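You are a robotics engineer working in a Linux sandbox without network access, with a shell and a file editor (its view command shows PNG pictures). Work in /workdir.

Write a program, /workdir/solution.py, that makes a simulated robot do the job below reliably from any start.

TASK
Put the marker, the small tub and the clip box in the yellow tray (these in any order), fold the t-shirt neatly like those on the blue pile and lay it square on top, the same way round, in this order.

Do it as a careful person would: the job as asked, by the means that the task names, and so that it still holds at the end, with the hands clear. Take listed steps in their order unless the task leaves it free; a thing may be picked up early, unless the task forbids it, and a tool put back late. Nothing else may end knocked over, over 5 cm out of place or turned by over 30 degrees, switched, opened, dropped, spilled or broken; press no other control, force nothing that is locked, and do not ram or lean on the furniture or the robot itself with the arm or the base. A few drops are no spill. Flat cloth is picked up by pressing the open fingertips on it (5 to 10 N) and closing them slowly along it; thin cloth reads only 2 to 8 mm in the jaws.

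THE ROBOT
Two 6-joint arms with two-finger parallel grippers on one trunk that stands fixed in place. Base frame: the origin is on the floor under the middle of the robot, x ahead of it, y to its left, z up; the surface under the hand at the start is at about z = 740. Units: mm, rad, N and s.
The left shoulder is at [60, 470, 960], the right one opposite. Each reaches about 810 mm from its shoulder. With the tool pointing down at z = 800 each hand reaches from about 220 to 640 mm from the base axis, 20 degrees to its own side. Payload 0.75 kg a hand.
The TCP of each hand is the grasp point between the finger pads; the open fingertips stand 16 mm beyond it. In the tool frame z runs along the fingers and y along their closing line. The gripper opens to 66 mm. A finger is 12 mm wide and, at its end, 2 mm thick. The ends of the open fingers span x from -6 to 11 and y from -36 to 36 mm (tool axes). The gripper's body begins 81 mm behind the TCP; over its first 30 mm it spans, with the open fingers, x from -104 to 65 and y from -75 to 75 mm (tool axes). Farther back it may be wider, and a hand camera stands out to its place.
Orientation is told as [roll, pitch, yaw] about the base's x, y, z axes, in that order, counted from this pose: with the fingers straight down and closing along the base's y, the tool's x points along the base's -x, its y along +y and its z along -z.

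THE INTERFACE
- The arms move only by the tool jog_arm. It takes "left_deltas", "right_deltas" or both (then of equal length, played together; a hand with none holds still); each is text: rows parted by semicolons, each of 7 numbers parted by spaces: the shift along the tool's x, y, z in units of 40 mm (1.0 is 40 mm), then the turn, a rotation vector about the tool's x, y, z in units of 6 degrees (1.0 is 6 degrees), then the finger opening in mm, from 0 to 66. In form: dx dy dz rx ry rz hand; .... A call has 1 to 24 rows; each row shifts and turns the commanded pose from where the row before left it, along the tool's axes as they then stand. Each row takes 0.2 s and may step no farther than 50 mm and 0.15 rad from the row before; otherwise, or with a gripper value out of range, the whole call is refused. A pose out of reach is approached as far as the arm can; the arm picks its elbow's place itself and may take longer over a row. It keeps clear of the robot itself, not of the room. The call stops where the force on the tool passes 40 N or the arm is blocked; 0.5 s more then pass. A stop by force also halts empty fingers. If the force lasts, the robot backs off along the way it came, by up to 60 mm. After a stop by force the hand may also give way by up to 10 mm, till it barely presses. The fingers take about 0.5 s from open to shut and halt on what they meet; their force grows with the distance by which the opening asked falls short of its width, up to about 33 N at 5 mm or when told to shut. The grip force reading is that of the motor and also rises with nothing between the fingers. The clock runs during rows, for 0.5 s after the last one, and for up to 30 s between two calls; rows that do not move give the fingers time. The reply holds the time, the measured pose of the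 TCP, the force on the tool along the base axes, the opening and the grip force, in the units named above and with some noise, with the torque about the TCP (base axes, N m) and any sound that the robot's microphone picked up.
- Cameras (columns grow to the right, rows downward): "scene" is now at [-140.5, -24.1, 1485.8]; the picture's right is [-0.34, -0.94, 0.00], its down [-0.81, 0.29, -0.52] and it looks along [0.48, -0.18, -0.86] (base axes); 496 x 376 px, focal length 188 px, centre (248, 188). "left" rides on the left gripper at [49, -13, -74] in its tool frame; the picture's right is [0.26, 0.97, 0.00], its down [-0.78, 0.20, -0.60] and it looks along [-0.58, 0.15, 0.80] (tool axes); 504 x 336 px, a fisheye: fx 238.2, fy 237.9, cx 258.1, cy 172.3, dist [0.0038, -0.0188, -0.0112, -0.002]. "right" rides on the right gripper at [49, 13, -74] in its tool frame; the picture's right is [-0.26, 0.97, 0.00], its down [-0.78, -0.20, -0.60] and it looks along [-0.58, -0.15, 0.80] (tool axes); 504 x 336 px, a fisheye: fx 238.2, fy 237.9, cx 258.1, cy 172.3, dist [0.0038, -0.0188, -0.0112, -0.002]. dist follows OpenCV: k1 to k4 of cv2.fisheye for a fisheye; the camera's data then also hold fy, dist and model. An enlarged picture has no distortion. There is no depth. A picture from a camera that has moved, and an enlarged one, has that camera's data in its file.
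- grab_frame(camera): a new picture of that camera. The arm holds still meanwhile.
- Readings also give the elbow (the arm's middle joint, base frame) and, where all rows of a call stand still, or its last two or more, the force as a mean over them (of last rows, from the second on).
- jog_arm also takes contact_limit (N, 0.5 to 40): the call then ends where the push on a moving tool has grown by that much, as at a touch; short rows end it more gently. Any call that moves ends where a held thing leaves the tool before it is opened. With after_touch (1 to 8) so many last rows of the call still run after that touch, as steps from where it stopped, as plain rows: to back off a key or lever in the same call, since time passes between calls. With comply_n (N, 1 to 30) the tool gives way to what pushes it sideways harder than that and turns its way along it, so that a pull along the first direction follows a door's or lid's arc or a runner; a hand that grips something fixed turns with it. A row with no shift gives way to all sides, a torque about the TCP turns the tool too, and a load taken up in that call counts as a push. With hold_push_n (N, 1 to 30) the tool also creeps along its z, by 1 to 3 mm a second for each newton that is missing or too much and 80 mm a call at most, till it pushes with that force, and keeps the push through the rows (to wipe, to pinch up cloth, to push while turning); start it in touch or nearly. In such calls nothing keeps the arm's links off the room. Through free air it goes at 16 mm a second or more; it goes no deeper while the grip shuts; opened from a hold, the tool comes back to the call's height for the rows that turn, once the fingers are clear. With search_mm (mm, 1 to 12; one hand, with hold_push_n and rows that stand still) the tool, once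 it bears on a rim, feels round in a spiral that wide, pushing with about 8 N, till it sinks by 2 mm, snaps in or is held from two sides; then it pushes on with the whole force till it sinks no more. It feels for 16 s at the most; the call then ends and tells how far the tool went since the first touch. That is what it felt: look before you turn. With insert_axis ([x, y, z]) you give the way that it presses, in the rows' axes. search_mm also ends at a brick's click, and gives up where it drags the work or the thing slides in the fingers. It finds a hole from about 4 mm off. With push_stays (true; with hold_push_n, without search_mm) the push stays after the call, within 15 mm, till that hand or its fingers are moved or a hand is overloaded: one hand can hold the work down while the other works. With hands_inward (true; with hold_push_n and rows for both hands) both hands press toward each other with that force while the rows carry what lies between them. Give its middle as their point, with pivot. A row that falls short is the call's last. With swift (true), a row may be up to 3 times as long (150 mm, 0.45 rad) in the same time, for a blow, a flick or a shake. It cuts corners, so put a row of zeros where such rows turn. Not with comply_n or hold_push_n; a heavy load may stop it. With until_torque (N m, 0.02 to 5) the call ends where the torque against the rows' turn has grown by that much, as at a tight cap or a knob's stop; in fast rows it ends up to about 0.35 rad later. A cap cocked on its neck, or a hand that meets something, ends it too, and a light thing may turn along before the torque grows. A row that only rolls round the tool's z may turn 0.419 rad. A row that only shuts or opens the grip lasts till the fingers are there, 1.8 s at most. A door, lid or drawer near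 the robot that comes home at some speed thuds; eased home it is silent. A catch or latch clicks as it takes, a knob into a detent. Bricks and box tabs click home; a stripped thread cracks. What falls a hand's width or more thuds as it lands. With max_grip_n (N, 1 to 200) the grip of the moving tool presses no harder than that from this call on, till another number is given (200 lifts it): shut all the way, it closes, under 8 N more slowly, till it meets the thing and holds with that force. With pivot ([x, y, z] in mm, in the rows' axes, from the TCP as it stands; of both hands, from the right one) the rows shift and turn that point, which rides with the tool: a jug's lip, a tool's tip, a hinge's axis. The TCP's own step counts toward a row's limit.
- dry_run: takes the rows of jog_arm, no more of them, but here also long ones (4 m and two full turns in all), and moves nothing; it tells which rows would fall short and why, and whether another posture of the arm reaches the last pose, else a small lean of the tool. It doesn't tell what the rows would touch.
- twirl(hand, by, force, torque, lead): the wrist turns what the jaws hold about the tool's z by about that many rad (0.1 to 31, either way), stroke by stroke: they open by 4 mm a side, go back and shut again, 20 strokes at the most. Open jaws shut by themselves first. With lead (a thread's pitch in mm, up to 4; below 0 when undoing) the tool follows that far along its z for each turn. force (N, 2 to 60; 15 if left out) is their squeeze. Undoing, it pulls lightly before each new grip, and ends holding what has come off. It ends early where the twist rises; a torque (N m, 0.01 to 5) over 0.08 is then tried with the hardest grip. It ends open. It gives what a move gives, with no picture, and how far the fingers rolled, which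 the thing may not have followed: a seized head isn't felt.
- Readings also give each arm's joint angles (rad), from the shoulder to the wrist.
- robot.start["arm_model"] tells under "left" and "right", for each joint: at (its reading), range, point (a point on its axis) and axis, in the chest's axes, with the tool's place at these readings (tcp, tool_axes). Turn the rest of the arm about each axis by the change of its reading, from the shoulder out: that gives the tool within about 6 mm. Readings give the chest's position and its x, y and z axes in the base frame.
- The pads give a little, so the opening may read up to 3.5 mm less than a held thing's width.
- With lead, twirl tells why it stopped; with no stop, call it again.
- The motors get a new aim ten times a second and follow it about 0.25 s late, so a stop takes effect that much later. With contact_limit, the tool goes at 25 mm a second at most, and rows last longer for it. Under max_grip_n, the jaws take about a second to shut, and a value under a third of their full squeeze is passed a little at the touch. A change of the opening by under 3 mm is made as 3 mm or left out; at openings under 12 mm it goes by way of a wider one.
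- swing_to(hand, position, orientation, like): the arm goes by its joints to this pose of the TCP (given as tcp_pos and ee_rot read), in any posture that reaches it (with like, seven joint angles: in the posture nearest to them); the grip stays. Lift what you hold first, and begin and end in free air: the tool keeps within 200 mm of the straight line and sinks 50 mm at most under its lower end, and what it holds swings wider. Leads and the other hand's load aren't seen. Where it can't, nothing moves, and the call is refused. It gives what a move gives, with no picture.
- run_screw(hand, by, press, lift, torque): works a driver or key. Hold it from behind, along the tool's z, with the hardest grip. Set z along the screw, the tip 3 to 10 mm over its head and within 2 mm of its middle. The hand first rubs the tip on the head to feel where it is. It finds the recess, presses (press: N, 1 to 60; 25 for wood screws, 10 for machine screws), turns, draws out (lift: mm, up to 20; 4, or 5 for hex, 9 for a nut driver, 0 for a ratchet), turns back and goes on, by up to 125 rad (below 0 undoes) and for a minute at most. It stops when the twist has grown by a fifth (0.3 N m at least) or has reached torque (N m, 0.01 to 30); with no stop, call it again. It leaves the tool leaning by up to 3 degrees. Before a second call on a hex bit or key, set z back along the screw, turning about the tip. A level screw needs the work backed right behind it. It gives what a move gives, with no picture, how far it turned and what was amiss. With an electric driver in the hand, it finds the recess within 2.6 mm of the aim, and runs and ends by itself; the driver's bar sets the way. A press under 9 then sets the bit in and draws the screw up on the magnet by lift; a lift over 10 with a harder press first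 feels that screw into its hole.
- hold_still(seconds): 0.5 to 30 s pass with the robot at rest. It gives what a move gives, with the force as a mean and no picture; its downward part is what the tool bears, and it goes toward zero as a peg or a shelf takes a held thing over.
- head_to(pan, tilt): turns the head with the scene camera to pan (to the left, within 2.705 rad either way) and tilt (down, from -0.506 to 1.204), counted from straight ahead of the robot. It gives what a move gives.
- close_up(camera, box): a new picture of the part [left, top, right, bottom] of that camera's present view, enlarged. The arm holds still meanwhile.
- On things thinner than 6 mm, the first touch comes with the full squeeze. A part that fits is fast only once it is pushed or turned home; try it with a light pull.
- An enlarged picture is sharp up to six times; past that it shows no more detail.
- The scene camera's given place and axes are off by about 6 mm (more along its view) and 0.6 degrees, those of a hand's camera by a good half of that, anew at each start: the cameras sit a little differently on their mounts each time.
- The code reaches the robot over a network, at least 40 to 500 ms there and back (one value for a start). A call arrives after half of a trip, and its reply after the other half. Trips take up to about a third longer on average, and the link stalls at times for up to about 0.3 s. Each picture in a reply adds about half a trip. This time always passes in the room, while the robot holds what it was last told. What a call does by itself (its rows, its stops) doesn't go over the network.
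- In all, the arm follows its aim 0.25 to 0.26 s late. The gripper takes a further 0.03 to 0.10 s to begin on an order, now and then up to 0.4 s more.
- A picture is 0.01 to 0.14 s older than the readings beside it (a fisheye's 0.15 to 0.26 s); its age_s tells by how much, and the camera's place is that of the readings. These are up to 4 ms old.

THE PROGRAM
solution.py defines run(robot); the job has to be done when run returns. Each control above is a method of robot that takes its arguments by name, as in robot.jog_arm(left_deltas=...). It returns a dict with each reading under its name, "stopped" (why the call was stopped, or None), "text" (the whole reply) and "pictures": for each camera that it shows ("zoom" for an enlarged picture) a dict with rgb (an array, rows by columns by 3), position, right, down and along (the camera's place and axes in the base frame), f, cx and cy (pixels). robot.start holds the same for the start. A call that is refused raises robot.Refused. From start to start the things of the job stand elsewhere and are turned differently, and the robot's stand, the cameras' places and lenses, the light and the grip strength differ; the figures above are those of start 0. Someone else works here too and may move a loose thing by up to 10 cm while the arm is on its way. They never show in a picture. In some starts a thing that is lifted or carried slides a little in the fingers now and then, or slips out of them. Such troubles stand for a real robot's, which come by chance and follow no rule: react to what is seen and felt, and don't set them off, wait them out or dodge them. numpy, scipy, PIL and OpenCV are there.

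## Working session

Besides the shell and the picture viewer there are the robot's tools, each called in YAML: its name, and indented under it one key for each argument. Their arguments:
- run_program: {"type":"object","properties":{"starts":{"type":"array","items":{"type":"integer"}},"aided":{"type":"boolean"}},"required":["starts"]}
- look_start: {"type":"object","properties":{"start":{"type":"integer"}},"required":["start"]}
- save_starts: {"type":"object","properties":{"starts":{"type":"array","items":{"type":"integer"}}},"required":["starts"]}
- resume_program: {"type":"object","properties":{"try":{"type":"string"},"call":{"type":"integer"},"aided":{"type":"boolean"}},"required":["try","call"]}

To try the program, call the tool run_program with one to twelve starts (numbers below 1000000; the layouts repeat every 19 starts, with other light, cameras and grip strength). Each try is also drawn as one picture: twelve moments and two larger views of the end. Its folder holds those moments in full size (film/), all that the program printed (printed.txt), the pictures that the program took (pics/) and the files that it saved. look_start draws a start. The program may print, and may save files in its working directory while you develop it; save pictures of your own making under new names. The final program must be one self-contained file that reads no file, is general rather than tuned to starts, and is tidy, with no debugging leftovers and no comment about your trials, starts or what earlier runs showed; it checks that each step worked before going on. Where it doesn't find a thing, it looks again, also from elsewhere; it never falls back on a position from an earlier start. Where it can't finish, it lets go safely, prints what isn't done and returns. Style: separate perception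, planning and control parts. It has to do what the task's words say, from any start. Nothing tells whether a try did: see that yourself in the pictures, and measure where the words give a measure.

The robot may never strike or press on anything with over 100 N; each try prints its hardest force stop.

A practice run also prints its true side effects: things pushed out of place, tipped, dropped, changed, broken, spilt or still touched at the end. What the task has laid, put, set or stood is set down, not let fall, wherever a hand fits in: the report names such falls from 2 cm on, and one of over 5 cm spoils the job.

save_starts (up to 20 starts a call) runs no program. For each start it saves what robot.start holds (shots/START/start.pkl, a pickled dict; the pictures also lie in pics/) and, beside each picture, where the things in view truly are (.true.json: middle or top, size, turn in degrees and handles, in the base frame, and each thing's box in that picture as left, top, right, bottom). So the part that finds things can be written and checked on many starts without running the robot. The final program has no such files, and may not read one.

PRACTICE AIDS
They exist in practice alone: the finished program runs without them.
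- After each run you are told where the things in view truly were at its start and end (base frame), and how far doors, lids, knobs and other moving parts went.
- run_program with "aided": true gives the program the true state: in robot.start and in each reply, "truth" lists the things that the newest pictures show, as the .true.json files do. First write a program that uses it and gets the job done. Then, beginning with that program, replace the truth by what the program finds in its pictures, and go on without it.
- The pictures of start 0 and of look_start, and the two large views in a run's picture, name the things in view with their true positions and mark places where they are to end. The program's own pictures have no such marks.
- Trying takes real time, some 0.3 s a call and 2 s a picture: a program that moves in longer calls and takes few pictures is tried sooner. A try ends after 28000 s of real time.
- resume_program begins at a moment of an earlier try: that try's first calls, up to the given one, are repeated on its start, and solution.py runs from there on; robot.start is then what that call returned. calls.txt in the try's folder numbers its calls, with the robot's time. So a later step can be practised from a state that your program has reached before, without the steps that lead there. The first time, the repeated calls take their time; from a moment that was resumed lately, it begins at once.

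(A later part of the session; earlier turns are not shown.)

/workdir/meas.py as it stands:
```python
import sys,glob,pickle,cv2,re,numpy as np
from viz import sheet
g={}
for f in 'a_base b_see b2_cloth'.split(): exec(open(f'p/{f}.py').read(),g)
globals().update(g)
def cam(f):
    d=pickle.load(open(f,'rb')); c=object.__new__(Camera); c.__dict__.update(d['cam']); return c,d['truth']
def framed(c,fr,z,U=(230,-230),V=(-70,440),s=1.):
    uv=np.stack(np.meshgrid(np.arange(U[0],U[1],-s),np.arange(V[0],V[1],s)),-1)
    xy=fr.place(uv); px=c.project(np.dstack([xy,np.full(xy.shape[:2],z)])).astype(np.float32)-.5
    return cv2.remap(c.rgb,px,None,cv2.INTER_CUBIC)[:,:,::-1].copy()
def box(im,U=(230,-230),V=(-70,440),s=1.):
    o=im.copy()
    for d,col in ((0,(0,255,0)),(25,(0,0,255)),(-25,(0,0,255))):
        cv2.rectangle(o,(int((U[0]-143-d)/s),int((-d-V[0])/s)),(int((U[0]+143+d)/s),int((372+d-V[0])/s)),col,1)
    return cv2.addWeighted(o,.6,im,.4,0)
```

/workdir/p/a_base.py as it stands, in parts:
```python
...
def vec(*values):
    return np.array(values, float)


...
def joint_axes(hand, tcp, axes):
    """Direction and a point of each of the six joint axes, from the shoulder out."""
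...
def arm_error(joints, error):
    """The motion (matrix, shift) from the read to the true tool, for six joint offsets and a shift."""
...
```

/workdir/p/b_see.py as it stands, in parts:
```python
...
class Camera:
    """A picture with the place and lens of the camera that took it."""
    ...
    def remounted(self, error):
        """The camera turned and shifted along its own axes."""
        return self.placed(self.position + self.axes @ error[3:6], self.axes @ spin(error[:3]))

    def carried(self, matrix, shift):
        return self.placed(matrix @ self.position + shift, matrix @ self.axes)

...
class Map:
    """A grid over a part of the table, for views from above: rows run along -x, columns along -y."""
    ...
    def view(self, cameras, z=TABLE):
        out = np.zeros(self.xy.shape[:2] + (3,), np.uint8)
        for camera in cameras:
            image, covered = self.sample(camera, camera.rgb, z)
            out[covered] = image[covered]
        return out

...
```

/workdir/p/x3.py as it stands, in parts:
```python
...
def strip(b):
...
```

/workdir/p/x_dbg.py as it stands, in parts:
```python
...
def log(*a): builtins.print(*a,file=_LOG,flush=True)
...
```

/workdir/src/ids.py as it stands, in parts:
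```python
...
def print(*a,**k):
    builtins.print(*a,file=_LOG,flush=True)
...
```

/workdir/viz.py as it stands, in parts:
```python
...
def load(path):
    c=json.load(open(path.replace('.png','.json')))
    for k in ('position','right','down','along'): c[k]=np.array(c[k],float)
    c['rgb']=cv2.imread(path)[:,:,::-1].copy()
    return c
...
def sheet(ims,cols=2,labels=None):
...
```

View /workdir/tmp/a.png

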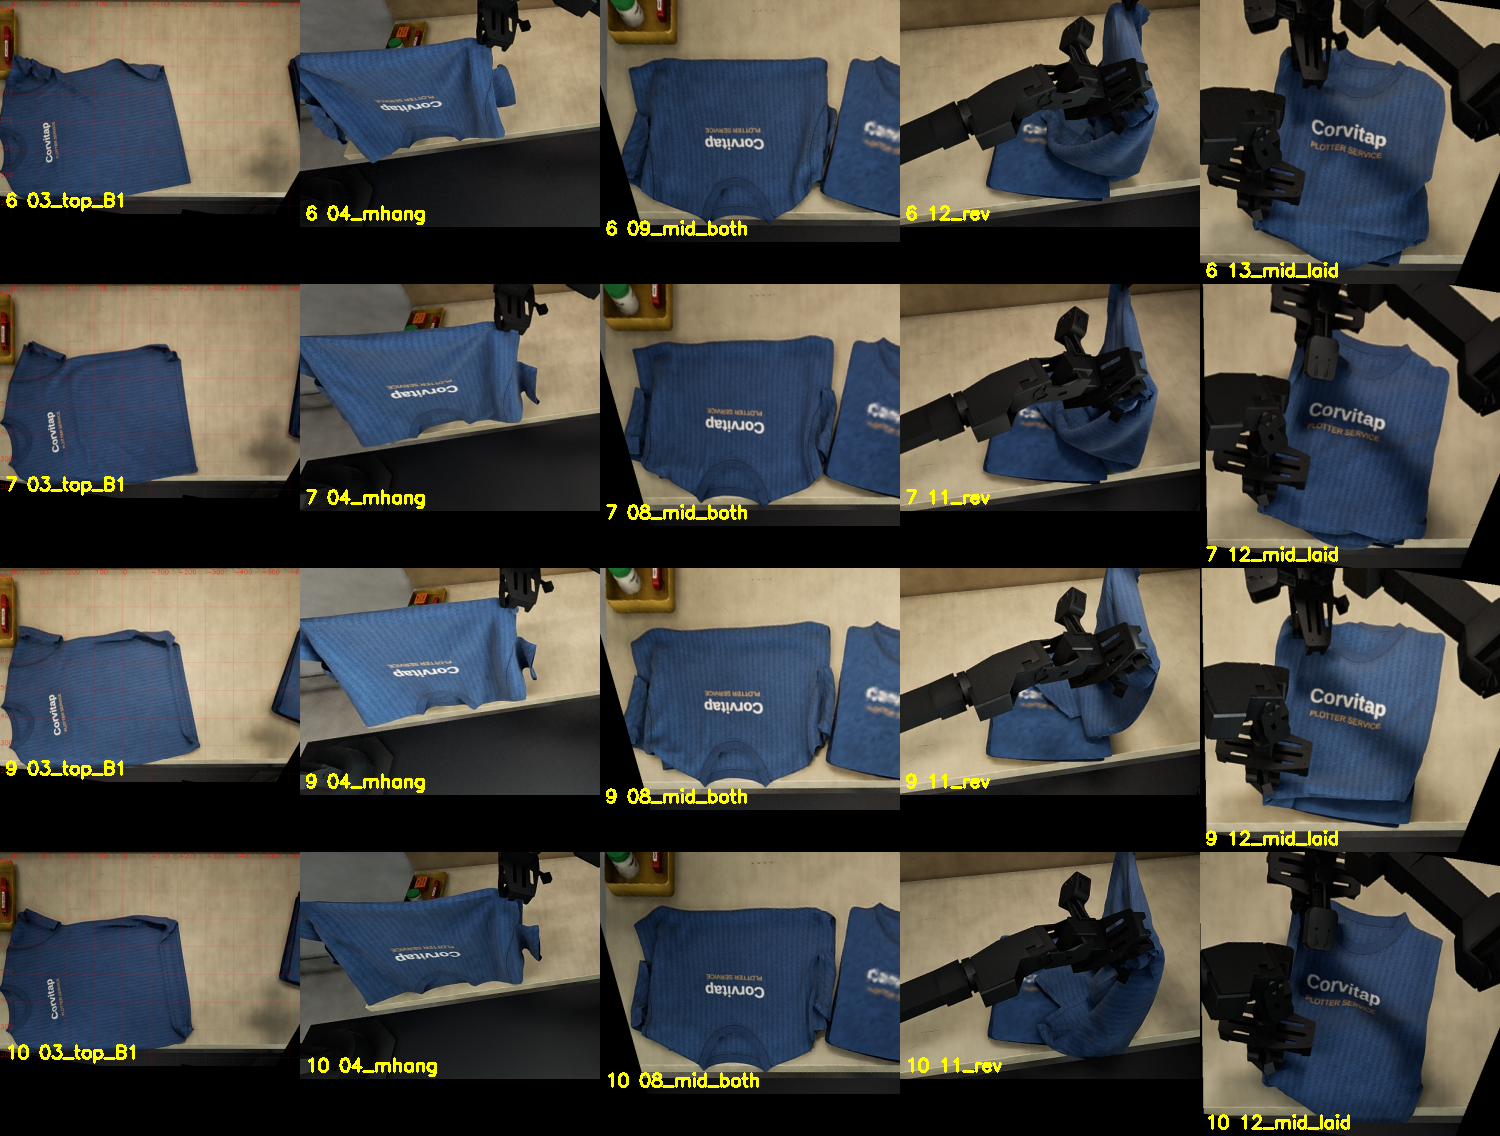

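View /workdir/runs/019_start9/film.png

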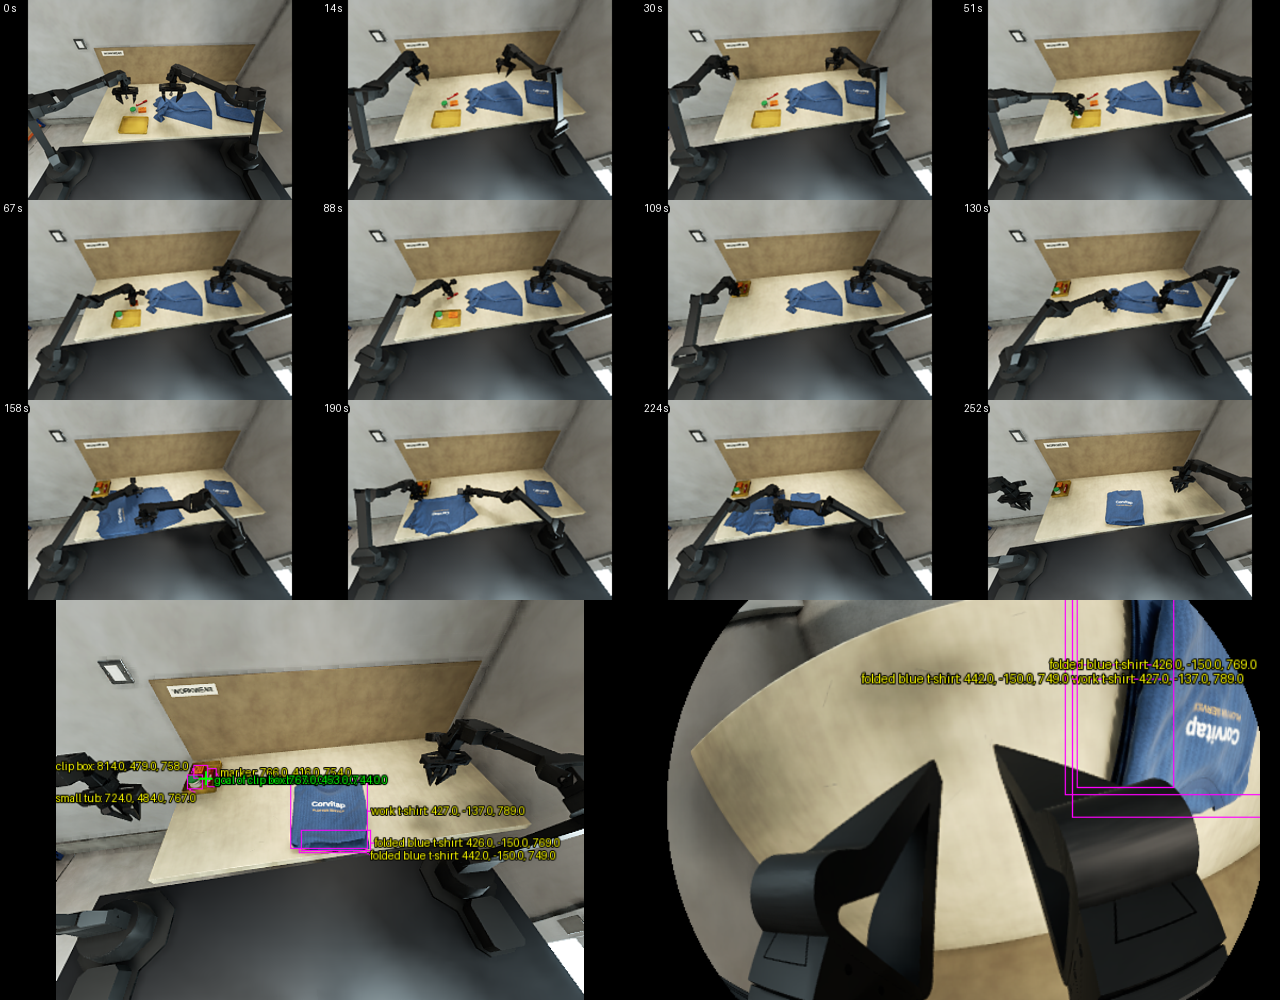

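```bash
cd /workdir; grep -H MOVED runs/*/log.txt | sed "s/{'name.*'centre'://; s/'size.*'yaw'//; s/, 'tilt.*//; s/runs.//; s/.log.txt//"; ls shots; python3 - <<'E'
import json,glob,numpy as np
for s in range(19):
    T=json.load(open(f'/workdir/shots/{s}/pics/000_scene.true.json'))['things']
    o=[]
    for t in T:
        if t['name'] in('marker','small tub','clip box') and 'centre' in t:
            c=t['centre']; az=np.degrees(np.arctan2(c[1]-470,c[0]-60)); o.append(f"{t['name'][:6]} {c[0]:.0f},{c[1]:.0f} r{np.hypot(c[0]-60,c[1]-470):.0f} rel{(t['yaw']-az+90)%180-90:.0f}")
    print(s,' | '.join(o))
print(T)
E
```

```text
011_start9:MOVED small tub [508. 205.]  [558.0, 224.0, 764.0], : -100.0
014_start0:MOVED small tub [491. 227.]  [538.0, 270.0, 763.0], : -83.0
014_start2:MOVED small tub [513. 242.]  [567.0, 216.0, 763.0], : -78.0
014_start2:MOVED small tub [567. 216.]  [603.0, 199.0, 763.0], : -79.0
014_start4:MOVED clip box [497. 127.]  [512.0, 171.0, 754.0], : -104.0
014_start4:MOVED clip box [512. 171.]  [528.0, 220.0, 754.0], : -103.0
015_start7:MOVED clip box [497. 105.]  [476.0, 191.0, 754.0], : -74.0
019_start2:MOVED marker [660. 170.]  [716.0, 156.0, 750.0], : -77.0
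019_start2:MOVED marker [716. 156.]  [748.0, 147.0, 750.0], : -78.0
0
1
10
11
12
13
14
15
16
17
18
2
3
4
5
6
7
8
9
0 marker 644,165 r659 rel-22 | small  491,227 r495 rel-50 | clip b 515,84 r597 rel-65
1 marker 595,174 r611 rel-82 | small  504,221 r509 rel-44 | clip b 508,70 r601 rel-48
2 marker 660,170 r671 rel-50 | small  513,242 r507 rel-46 | clip b 518,136 r567 rel-57
3 marker 569,117 r619 rel-57 | small  494,239 r492 rel-52 | clip b 497,126 r556 rel87
4 marker 609,145 r638 rel-42 | small  504,238 r501 rel-45 | clip b 497,127 r556 rel-63
5 marker 654,100 r700 rel-47 | small  512,208 r522 rel-28 | clip b 518,118 r578 rel-52
6 marker 624,192 r629 rel-45 | small  505,253 r495 rel-52 | clip b 510,139 r559 rel-66
7 marker 575,169 r597 rel-58 | small  502,232 r502 rel-20 | clip b 497,105 r569 rel-34
8 marker 607,118 r650 rel-42 | small  510,242 r504 rel-45 | clip b 497,83 r584 rel-87
9 marker 611,139 r643 rel-29 | small  508,205 r521 rel-65 | clip b 517,125 r573 rel-50
10 marker 663,112 r701 rel-22 | small  493,211 r505 rel-51 | clip b 498,64 r597 rel-71
11 marker 647,130 r678 rel-74 | small  510,251 r500 rel-40 | clip b 512,145 r557 rel-66
12 marker 583,180 r598 rel-51 | small  494,215 r503 rel-38 | clip b 510,115 r573 rel-82
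13 marker 650,169 r662 rel-84 | small  513,242 r507 rel-69 | clip b 493,75 r586 rel-87
14 marker 619,189 r626 rel-41 | small  513,254 r502 rel-65 | clip b 504,74 r595 rel-75
15 marker 667,120 r701 rel-29 | small  506,234 r505 rel-36 | clip b 488,55 r596 rel-48
16 marker 680,152 r697 rel-31 | small  499,218 r506 rel-37 | clip b 495,97 r573 rel-63
17 marker 600,191 r608 rel-71 | small  500,204 r514 rel-54 | clip b 504,103 r576 rel82
18 marker 638,176 r648 rel-66 | small  515,228 r515 rel-53 | clip b 498,129 r555 rel-67
[{'name': 'marker', 'centre': [638.0, 176.0, 750.0], 'size': [120.0, 20.0, 20.0], 'yaw': -93.0, 'tilt': 0, 'foot_top_z': [740.0, 760.0], 'box': [167, 161, 195, 168]}, {'name': 'yellow tray', 'top': [364.0, 160.0, 744.0], 'size': [210.0, 140.0], 'yaw': -82.0}, {'name': 'small tub', 'centre': [515.0, 228.0, 763.0], 'size': [52.0, 52.0, 47.0], 'yaw': -81.0, 'tilt': 0, 'foot_top_z': [740.0, 787.0], 'box': [158, 177, 174, 193]}, {'name': 'clip box', 'centre': [498.0, 129.0, 754.0], 'size': [70.0, 45.0, 28.0], 'yaw': -105.0, 'tilt': 0, 'foot_top_z': [740.0, 768.0], 'box': [181, 180, 202, 194]}, {'name': 'work t-shirt', 'centre': [543.0, -171.0, 757.0], 'corners': [[378.0, -31.0, 749.0], [292.0, -436.0, 742.0], [769.0, -449.0, 742.0], [664.0, 1.0, 742.0]], 'top_z': 820.0, 'own_corners': [[769.0, -449.0, 742.0], [292.0, -436.0, 742.0], [457.0, 14.0, 743.0], [637.0, 0.0, 741.0]], 'lies_open': 0.49, 'neck': [566.0, -48.0, 776.0], 'box': [215, 134, 344, 214]}, {'name': 'yellow tray', 'centre': [364.0, 160.0, 755.0], 'size': [220.0, 150.0, 30.0], 'yaw': -82.0, 'tilt': 0, 'foot_top_z': [740.0, 770.0], 'box': [150, 192, 216, 242]}]
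```

```bash
cd /workdir; sed -n 40,46p runs/019_start3/log.txt | cut -c1-520; grep -c 'out of reach' runs/019*/log.txt; grep -h 'out of reach' runs/019_start{4,6,7,9,10,11,12,13,16}/log.txt | cut -c1-420; grep -A9 '^FIND' runs/019_start0/log.txt | cut -c1-260 | sed 's/.insert_axis[^}]*//'; grep -A14 '^FIND' runs/019_start3/log.txt | cut -c1-260 | sed 's/.insert_axis[^}]*//'
```

```text
  #68 t=73.2 r=91 n=4 {} L[566. 118. 758.] e[-3.  1. 14.] a[ 0. -0.  0.] F[-8.  5.  1.] w44.9  ('left hand out of reach, approached as far as the arm can', 'row 4 (row 4: joint 2 at its end (1 is at the shoulder); short by 15.0 mm and 0.0 rad)')
  #69 t=76.0 r=94 n=1 {'max_grip_n': 15} L[567. 117. 759.] e[-2. -0. 15.] a[-0. -0.  0.] F[-4.  3.  1.] w0.0 
  #70 t=78.9 r=97 n=11 {} L[303. 237. 775.] e[-5.  4.  9.] a[ 0. -1.  0.] F[-3.  1.  1.] w0.0 
  #71 t=79.7 r=97 n=1 {} L[309. 231. 764.] e[ 1. -2. -2.] a[-0. -0. -0.] F[-3.  3.  2.] w0.0 
  #72 t=81.9 r=100 n=7 {'contact_limit': 4} L[312. 228. 741.] e[0. 0. 0.] a[-1. -1. -0.] F[ 1. -1.  5.] w0.0 stopped in row 7 (left hand): the force on the tool changed by as much as was asked; the commanded pose now lies on the row's line, as far along as the tool got
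  #73 t=83.1 r=101 n=2 {} L[311. 228. 742.] e[-1.  0.  0.] a[-1. -1. -0.] F[0. 1. 0.] w14.1 
  #74 t=86.1 r=104 n=12 {} L[292. 518. 939.] e[ -8.  -2. -11.] a[-1.  0. -1.] F[ 0. -1. -3.] w13.9 
runs/019_start0/log.txt:24
runs/019_start10/log.txt:4
runs/019_start11/log.txt:0
runs/019_start12/log.txt:0
runs/019_start13/log.txt:0
runs/019_start16/log.txt:4
runs/019_start2/log.txt:12
runs/019_start3/log.txt:23
runs/019_start4/log.txt:2
runs/019_start6/log.txt:0
runs/019_start7/log.txt:0
runs/019_start9/log.txt:0
  #92 t=126.2 r=165 n=3 {'hold_push_n': 10, 'insert_axis': [-0.05233595621668569, 4.944300437690329e-18, 0.9986295342535383]} L[423. -11. 741.] e[ 3. -3. -1.] a[-0. -0.  0.] F[ 0. -0.  5.] w55.4 R[ 339. -402.  742.] e[5. 1. 0.] a[ 0. -1. -0.] F[-6. -2. 24.] w56.3  ('left hand out of reach, approached as far as the arm can', 'row 3 (row 3: joint 2 at its end (1 is at the shoulder); short by 0.0 mm and 0.0 rad)')
  #120 t=185.3 r=1005 n=18 {} L[287. 436. 779.] e[-12.   1.  25.] a[-1. -6. -0.] F[-2.  1.  1.] w2.7 R[306.  54. 811.] e[ 7. -1. 57.] a[ 2. -1.  0.] F[ 4.  1. 11.] w3.4  ('right hand out of reach, approached as far as the arm can', "row 17 (row 17: the arm would meet the robot's body; short by 23.0 mm and 0.0 rad)")
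  #113 t=176.2 r=823 n=3 {'hold_push_n': 10, 'insert_axis': [0.2756373556736265, -4.382345771648743e-18, 0.9612616954383189]} L[629. 106. 747.] e[ 2. -1.  0.] a[-1. -2. -0.] F[-4.  3.  6.] w55.9 R[261.  39. 746.] e[-0. -0. -0.] a[ 1. -0. -0.] F[ 0.  0. 14.] w56.2  ('left hand out of reach, approached as far as the arm can', 'row 2 (row 2: joint 2 at its end (1 is at the shoulder); short by 0.0 mm and 0.0 rad)')
  #114 t=182.2 r=905 n=2 {'hold_push_n': 10, 'insert_axis': [0.2756373556736265, -4.382345771648743e-18, 0.9612616954383189]} L[634. 109. 747.] e[ 5.  3. -0.] a[-1. -2. -0.] F[-2.  2.  8.] w3.3 R[261.  41. 746.] e[ 1.  1. -0.] a[ 1. -1.  0.] F[-0. -3. 11.] w8.5  ('left hand out of reach, approached as far as the arm can', 'row 2 (row 2: joint 2 at its end (1 is at the shoulder); short by 0.0 mm and 0.0 rad)')
  #145 t=235.9 r=1308 n=3 {'hold_push_n': 10, 'insert_axis': [-0.045798866912170964, -2.338369214569365e-18, 0.9989506808277498]} R[323. 104. 750.] e[3. 5. 8.] a[ 1. -0.  1.] F[ -4. -10.  12.] w56.2 L[600.  97. 745.] e[ 1. -2.  3.] a[-0. -0. -0.] F[-9.  6.  6.] w56.2  ('left hand out of reach, approached as far as the arm can', 'row 3 (row 3: joint 2 at its end (1 is at the shoulder); short by 0.0 mm and 0.0 rad)')
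  #146 t=241.9 r=1386 n=2 {'hold_push_n': 10, 'insert_axis': [-0.045798866912170964, -2.338369214569365e-18, 0.9989506808277498]} R[329. 106. 750.] e[ 5.  2. -0.] a[ 2. -1.  0.] F[-3. -8. 12.] w8.1 L[604.  98. 744.] e[ 4.  1. -1.] a[-0. -1. -0.] F[ 4. -3. 10.] w3.3  ('left hand out of reach, approached as far as the arm can', 'row 2 (row 2: joint 2 at its end (1 is at the shoulder); short by 0.0 mm and 0.0 rad)')
  #155 t=240.6 r=1303 n=2 {'hold_push_n': 10, 'insert_axis': [-0.054514501608685324, -3.2046510437340018e-18, 0.9985129784027063]} R[330. 108. 745.] e[ 4.  3. -1.] a[ 1. -1.  1.] F[ 1.  3. 13.] w3.6 L[612.  90. 740.] e[ 1. -3. -0.] a[-0. -1. -0.] F[-10.   7.  11.] w0.0  ('left hand out of reach, approached as far as the arm can', 'row 2 (row 2: joint 2 at its end (1 is at the shoulder); short by 0.0 mm and 0.0 rad)')
  #165 t=253.6 r=1406 n=3 {'hold_push_n': 12, 'insert_axis': [-0.054514501608685324, -3.2046510437340018e-18, 0.9985129784027063]} R[329. 107. 745.] e[ 1.  1. -0.] a[ 1. -1.  0.] F[ -5. -11.  12.] w66.0 L[623.  91. 748.] e[ 7. -2. -5.] a[-2. -2.  0.] F[-12.   9.   2.] w65.6  ('left hand out of reach, approached as far as the arm can', 'row 3 (row 3: joint 2 at its end (1 is at the shoulder); short by 0.0 mm and 0.0 r
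  #166 t=254.5 r=1415 n=3 {'hold_push_n': 12, 'insert_axis': [-0.054514501608685324, -3.2046510437340018e-18, 0.9985129784027063]} R[330. 108. 746.] e[1. 1. 0.] a[ 1. -1.  1.] F[ -5. -11.  12.] w66.0 L[623.  91. 746.] e[ 0.  0. -3.] a[-2. -3.  0.] F[ 1. -1.  3.] w65.6  ('left hand out of reach, approached as far as the arm can', 'row 1 (row 1: joint 2 at its end (1 is at the shoulder); short by 0.0 mm and 0.0 rad)')
  #177 t=277.8 r=1642 n=2 {'hold_push_n': 12, 'insert_axis': [-0.054514501608685324, -3.2046510437340018e-18, 0.9985129784027063]} R[335. 109. 745.] e[ 5.  1. -1.] a[ 2. -1.  0.] F[-1.  1. 14.] w4.9 L[617.  94. 741.] e[ 8.  1. -0.] a[-1. -2. -0.] F[ 0.  0. 14.] w3.6  ('left hand out of reach, approached as far as the arm can', 'row 2 (row 2: joint 2 at its end (1 is at the shoulder); short by 0.0 mm and 0.0 rad)')
FIND [426.1 248. ] 101.2 1.0
tilts {'left': (array([ 6.9, -1.3]), np.float64(0.0)), 'right': (array([18.2, 11.9]), np.float64(0.0))}
  #108 t=155.8 r=752 n=7 {'swift': True} L[622. 225. 867.] e[-3.  3. -3.] a[1. 2. 1.] F[-11.   4.  -1.] w56.2 R[255. 142. 866.] e[ 3. -6. -4.] a[-0. -1.  0.] F[ -2. -11.  -0.] w56.2 
  #109 t=157.2 r=753 n=3 {} L[621. 225. 767.] e[-4.  3. -1.] a[2. 2. 1.] F[-10.   4.   1.] w56.2 R[254. 145. 773.] e[ 2. -3.  5.] a[ 0. -1.  0.] F[2. 1. 4.] w56.2 
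  #110 t=158.2 r=756 n=1 {} L[620. 223. 745.] e[ -4.   1. -23.] a[ 1.  2. -0.] F[11. -4. -2.] w56.2 R[255. 145. 773.] e[ 3. -3.  5.] a[ 0. -1.  0.] F[ -1. -12.   6.] w56.2  ('right hand out of reach, approached as far as the arm can', "row 1 (row 1: the arm wo
  #111 t=159.2 r=762 n=1 {} L[625. 222. 761.] e[ 0. -0. -7.] a[ 0.  0. -0.] F[ 5. -3. -2.] w56.2 R[255. 145. 773.] e[ 3. -3.  5.] a[ 0. -1.  0.] F[ -1. -12.   5.] w56.2  ('right hand out of reach, approached as far as the arm can', "row 1 (row 1: the arm would
  #112 t=160.1 r=763 n=2 {} L[627. 220. 759.] e[ 2. -2. 17.] a[-0. -0. -0.] F[10. -4. -1.] w56.2 R[255. 146. 773.] e[ 3. -3. 31.] a[ 0. -1.  0.] F[ -0. -10.   6.] w56.2  ('right hand out of reach, approached as far as the arm can', "row 1 (row 1: the arm would
  #113 t=161.5 r=765 n=3 {'hold_push_n': 10, } L[627. 220. 752.] e[ 2. -2. 10.] a[-0. -1. -0.] F[ 7. -4.  0.] w56.2 R[255. 146. 772.] e[ 3. -2. 30.] a[ 0. -1.  0.] F[ -1. -11.  10.] 
  #114 t=162.8 r=770 n=3 {'hold_push_n': 10, } L[629. 219. 749.] e[ 2. -2. -3.] a[-1. -2. -0.] F[ 5. -2.  1.] w56.2 R[256. 148. 771.] e[ 1.  1. -0.] a[ 0. -1.  0.] F[  0. -10.  10.] 
  #115 t=164.2 r=778 n=3 {'hold_push_n': 10, } L[630. 217. 743.] e[ 1. -1. -5.] a[-1. -2. -0.] F[1. 0. 7.] w56.0 R[256. 148. 771.] e[ 0.  0. -0.] a[ 1. -1.  0.] F[ -1. -12.  11.] w56
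FIND [468.4 265.8] 96.1 1.0
tilts {'left': (array([16.6, -4.7]), np.float64(0.0)), 'right': (array([26.9, 25.1]), np.float64(0.0))}
  #103 t=133.7 r=634 n=7 {'swift': True} L[681. 213. 775.] e[ 16.  -9. -95.] a[-3. -3.  0.] F[-9.  4.  1.] w56.3 R[296. 179. 807.] e[ 10.  -3. -63.] a[-1.  3. -0.] F[-3. -9.  1.] w56.3 
  #104 t=134.5 r=635 n=3 {} L[682. 212. 759.] e[ 17. -10.  -9.] a[-3. -6. -0.] F[ 0. -0. -1.] w56.3 R[297. 182. 778.] e[11. -0. 10.] a[-1.  2. -0.] F[-1. -5.  1.] w56.3  ('left hand out of reach, approached as far as the arm can', 'row 1 (row 1: joint 2 at its
  #105 t=135.4 r=639 n=1 {} L[656. 225. 745.] e[ -8.   3. -23.] a[-0.  0. -0.] F[ 1.  0. -2.] w56.3 R[285. 179. 755.] e[ -1.  -3. -13.] a[-1.  0. -0.] F[2. 7. 0.] w56.3 
  #106 t=136.2 r=647 n=1 {} L[667. 221. 780.] e[ 3. -2. 12.] a[-0. -1. -0.] F[-3.  1.  0.] w56.3 R[285. 178. 754.] e[ -1.  -4. -14.] a[-1.  1. -0.] F[ 1.  2. -2.] w56.3 
  #107 t=137.3 r=653 n=2 {} L[670. 219. 771.] e[ 5. -3. 29.] a[-1. -2. -0.] F[ 5. -3. -0.] w56.3 R[287. 184. 756.] e[ 0.  2. 14.] a[ 1. -0.  0.] F[-0. -3.  2.] w56.3  ('left hand out of reach, approached as far as the arm can', 'row 2 (row 2: joint 2 at its en
  #108 t=138.5 r=660 n=3 {'hold_push_n': 10, } L[665. 221. 764.] e[ 1. -2. 22.] a[-1. -1. -0.] F[-8.  4.  1.] w56.3 R[288. 187. 749.] e[2. 5. 7.] a[ 1. -0.  0.] F[-2. -9.  6.] w56.4
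  #109 t=139.7 r=671 n=3 {'hold_push_n': 10, } L[668. 219. 759.] e[ 2. -1. -5.] a[-1. -3. -0.] F[-0.  1.  1.] w56.3 R[289. 191. 749.] e[1. 4. 0.] a[ 2. -1.  0.] F[-2. -7.  9.] w56.4
  #110 t=140.9 r=681 n=3 {'hold_push_n': 10, } L[666. 220. 748.] e[ -2.   0. -11.] a[-1. -3.  0.] F[ 2. -0.  2.] w56.3 R[290. 192. 749.] e[1. 2. 0.] a[ 2. -1.  0.] F[ -3. -10.  11.]
  #111 t=146.7 r=749 n=2 {'hold_push_n': 10, } L[668. 218. 744.] e[ 3. -2. -4.] a[-2. -4.  0.] F[ 3. -0. 12.] w0.0 R[293. 195. 749.] e[ 4.  3. -0.] a[ 2. -1.  1.] F[ -1. -10.  11.] 
  #112 t=148.3 r=768 n=4 {} L[650. 225. 763.] e[-18.   7. -36.] a[-0. -0.  0.] F[ 9. -4. -3.] w0.0 R[289. 183. 765.] e[ -4. -13. -39.] a[-2.  0.  0.] F[ 3. 11. -3.] w4.1 
RESYNC REFUSED left it found no way there; nothing moved
PINCH [('left', 0.0, 11.9), ('right', 4.1, 7.1)]
  #115 t=151.5 r=818 n=2 {} L[650. 226. 763.] e[-19.   8. -37.] a[-0. -0.  0.] F[-3.  2. -1.] w66.0 
```

```bash
cd /workdir; python3 - <<'E'
import glob,re
# width losses while holding
for f in sorted(glob.glob('runs/01[0-9]*/log.txt')):
    last={}
    for l in open(f):
        if not l.startswith('  #'): continue
        for h,w in re.findall(r'([LR])\[[^\]]*\] e\[[^\]]*\] a\[[^\]]*\] F\[[^\]]*\] w([0-9.]+)',l):
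            w=float(w)
            if h in last and 1.5<last[h]<60 and w<0.8 and 'hold_push' not in l and 'max_grip' not in l: print(f,h,last[h],w,l[:60].strip())
            last[h]=w
E
grep -h -o 'stopped in row[^;]*' runs/01[0-9]*/log.txt | sed 's/row [0-9]*//' | sort | uniq -c; ls runs/019_start9/pics | head -60 | tr '\n' ' '; cat viz.py
```

```text
runs/019_start0/log.txt R 29.4 0.0 #177 t=260.3 r=1264 n=4 {} R[258. 105. 775.] e[ -4.  -5. -
runs/019_start0/log.txt R 40.9 0.0 #187 t=276.8 r=1279 n=4 {} R[261. 106. 770.] e[ -6.  -6. -
runs/019_start0/log.txt R 38.4 0.0 #197 t=288.3 r=1290 n=4 {} R[265. 109. 785.] e[ -1.  -4. -
runs/019_start0/log.txt L 37.6 0.0 #197 t=288.3 r=1290 n=4 {} R[265. 109. 785.] e[ -1.  -4. -
      4 stopped in  (left hand): the arm was blocked
      1 stopped in  (left hand): the arm was blocked (hand on something outside)
    166 stopped in  (left hand): the force on the tool changed by as much as was asked
      5 stopped in  (left hand): the force on the tool passed its limit at 40 N (the readings are from after the stop)
      1 stopped in  (right hand): the arm was blocked
      2 stopped in  (right hand): the force on the tool passed its limit at 40 N (the readings are from after the stop)
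000_left.json 000_left.png 000_right.json 000_right.png 000_scene.json 000_scene.png 005_scene.json 005_scene.png 006_zoom.json 006_zoom.png 007_zoom.json 007_zoom.png 008_zoom.json 008_zoom.png 009_zoom.json 009_zoom.png 012_left.json 012_left.png 013_right.json 013_right.png 017_left.json 017_left.png 018_right.json 018_right.png 021_left.json 021_left.png 022_right.json 022_right.png 026_left.json 026_left.png 027_right.json 027_right.png 031_left.json 031_left.png 032_right.json 032_right.png 035_left.json 035_left.png 036_right.json 036_right.png 040_left.json 040_left.png 041_right.json 041_right.png 044_zoom.json 044_zoom.png 045_zoom.json 045_zoom.png 046_zoom.json 046_zoom.png 052_left.json 052_left.png 063_zoom.json 063_zoom.png 068_left.json 068_left.png 079_zoom.json 079_zoom.png 085_left.json 085_left.png import cv2, numpy as np, json, glob, os
def load(path):
    c=json.load(open(path.replace('.png','.json')))
    for k in ('position','right','down','along'): c[k]=np.array(c[k],float)
    c['rgb']=cv2.imread(path)[:,:,::-1].copy()
    return c
def project(c,P):
    d=np.asarray(P,float)-c['position']
    x,y,z=d@c['right'],d@c['down'],d@c['along']
    if c.get('model')=='fisheye':
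        r=np.hypot(x,y)+1e-9; th=np.arctan2(r,z); k=c['dist']
        td=th*(1+k[0]*th**2+k[1]*th**4+k[2]*th**6+k[3]*th**8)
        u=c['cx']+c['f']*td*x/r; v=c['cy']+c['fy']*td*y/r
        bad=th>1.25
    else:
        bad=z<=1; z=np.where(bad,1,z)
        u=c['cx']+c['f']*x/z; v=c['cy']+c['f']*y/z
    return np.where(bad,-99,u),np.where(bad,-99,v)
def top(cams,z=740,X=(100,1050),Y=(-1100,600),s=1.25,grid=True):
    xs=np.arange(X[1],X[0],-s); ys=np.arange(Y[1],Y[0],-s)
    gx,gy=np.meshgrid(xs,ys,indexing='ij')
    P=np.stack([gx,gy,np.full_like(gx,z)],-1)
    out=np.zeros(gx.shape+(3,),np.uint8)
    for c in cams:
        u,v=project(c,P); h,w=c['rgb'].shape[:2]
        im=cv2.remap(c['rgb'],(u-.5).astype(np.float32),(v-.5).astype(np.float32),cv2.INTER_CUBIC)
        ok=(u>1)&(v>1)&(u<w-1)&(v<h-1)
        out[ok]=im[ok]
    out=out[:,:,::-1].copy()
    if grid:
        o=out.copy()
        for x in range(-1000,1200,100):
            if X[0]<=x<=X[1]:
                r=int((X[1]-x)/s); cv2.line(o,(0,r),(o.shape[1],r),(0,0,255),1); cv2.putText(out,str(x),(0,r-2),0,.4,(0,0,255),1)
        for y in range(-1200,1200,100):
            if Y[0]<=y<=Y[1]:
                r=int((Y[1]-y)/s); cv2.line(o,(r,0),(r,o.shape[0]),(0,0,255),1); cv2.putText(out,str(y),(r+2,12),0,.4,(0,0,255),1)
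        out=cv2.addWeighted(o,.25,out,.75,0)
    return out
def sheet(ims,cols=2,labels=None):
    h=max(i.shape[0] for i in ims); w=max(i.shape[1] for i in ims)
    rows=(len(ims)+cols-1)//cols
    out=np.zeros((rows*h,cols*w,3),np.uint8)
    for k,i in enumerate(ims):
        i=i.copy()
        if labels: cv2.putText(i,str(labels[k]),(5,i.shape[0]-8),0,.6,(0,255,255),2)
        out[k//cols*h:k//cols*h+i.shape[0],k%cols*w:k%cols*w+i.shape[1]]=i
    return out
```

```bash
cd /workdir; cat > tmp/ds.py <<'E'
import sys; sys.path.insert(0,'/workdir')
from meas import *
from viz import load
import json,os
MOUNT={'left':(vec(49,-13,-74),np.array([[0.26,0.97,0],[-0.78,0.20,-0.60],[-0.58,0.15,0.80]]).T),'right':(vec(49,13,-74),np.array([[-0.26,0.97,0],[-0.78,-0.20,-0.60],[-0.58,-0.15,0.80]]).T)}
def truecam(d,f):
    cal=pickle.load(open(glob.glob(d+'/m*_cal.pkl')[0],'rb')); c=Camera(load(f))
    h='left' if 'left' in f else 'right' if 'right' in f else None
    if not h: return c.remounted(cal[0])
    U,_,V=np.linalg.svd(c.axes@MOUNT[h][1].T); R=U@V; tcp=c.position-R@MOUNT[h][0]
    return c.remounted(cal[2][h]).carried(*arm_error(joint_axes(h,tcp,R),cal[1][h]))
def things(d):
    s=int(re.findall(r'start(\d+)',d)[0])%19
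    return {t['name']:t for t in json.load(open(f'/workdir/shots/{s}/pics/000_scene.true.json'))['things'] if 'centre' in t}
E
python3 - <<'E'
import sys; sys.path.insert(0,'tmp')
from ds import *
ims=[]
for s in (9,3,11):
    d=f'runs/019_start{s}'; P=sorted(glob.glob(d+'/pics/*.png')); P=[p for p in P if int(os.path.basename(p)[:3])>44]
    ims+=[cv2.imread(P[0])]+[cv2.imread(p) for p in P if 'left' in p][:3]
cv2.imwrite('tmp/a.png',sheet([cv2.resize(i,(375,int(375*i.shape[0]/i.shape[1]))) for i in ims],4))
d='runs/019_start9'; G=Map((200,900),(-1000,400),1.0)
cv2.imwrite('tmp/b.png',G.view([truecam(d,f'{d}/pics/00{k}_zoom.png') for k in (9,6,8,7)],745)[:,:,::-1])
for s in (3,9,2): print(pickle.load(open(glob.glob(f'runs/019_start{s}/m*_cal.pkl')[0],'rb'))[1])
E
```

```text
{'left': array([  0.38306126,  -0.12131332,  -0.31517337,  -0.83444019,
        -3.72215364,   2.40750057, -14.47381701,   0.65932346,
        -2.99623613]), 'right': array([-0.06654673, -0.37015731,  0.62279084, -0.21610482, -0.55732172,
       -2.21878327,  2.41367939,  2.61050704,  0.7020839 ])}
{'left': array([ 0.39713018, -0.06610654,  0.21416381, -0.09531548,  1.31548112,
       -1.91688607,  3.75245962, -2.73548439,  0.40574029]), 'right': array([-1.06854984,  0.02395741,  1.05263299,  3.9688768 , -1.29193226,
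       -0.07234773,  3.30088248, -2.11758246,  4.61395305])}
{'left': array([ 0.44740107, -0.00399819,  0.13796507, -1.24466371, -0.14488596,
        0.31121615, -0.19183104,  0.48725943, -0.05176169]), 'right': array([ 0.43680079,  0.05404793,  0.11607129, -1.42429542,  1.44238982,
        2.84604152,  5.2007935 ,  2.7940902 ,  1.13190118])}
```

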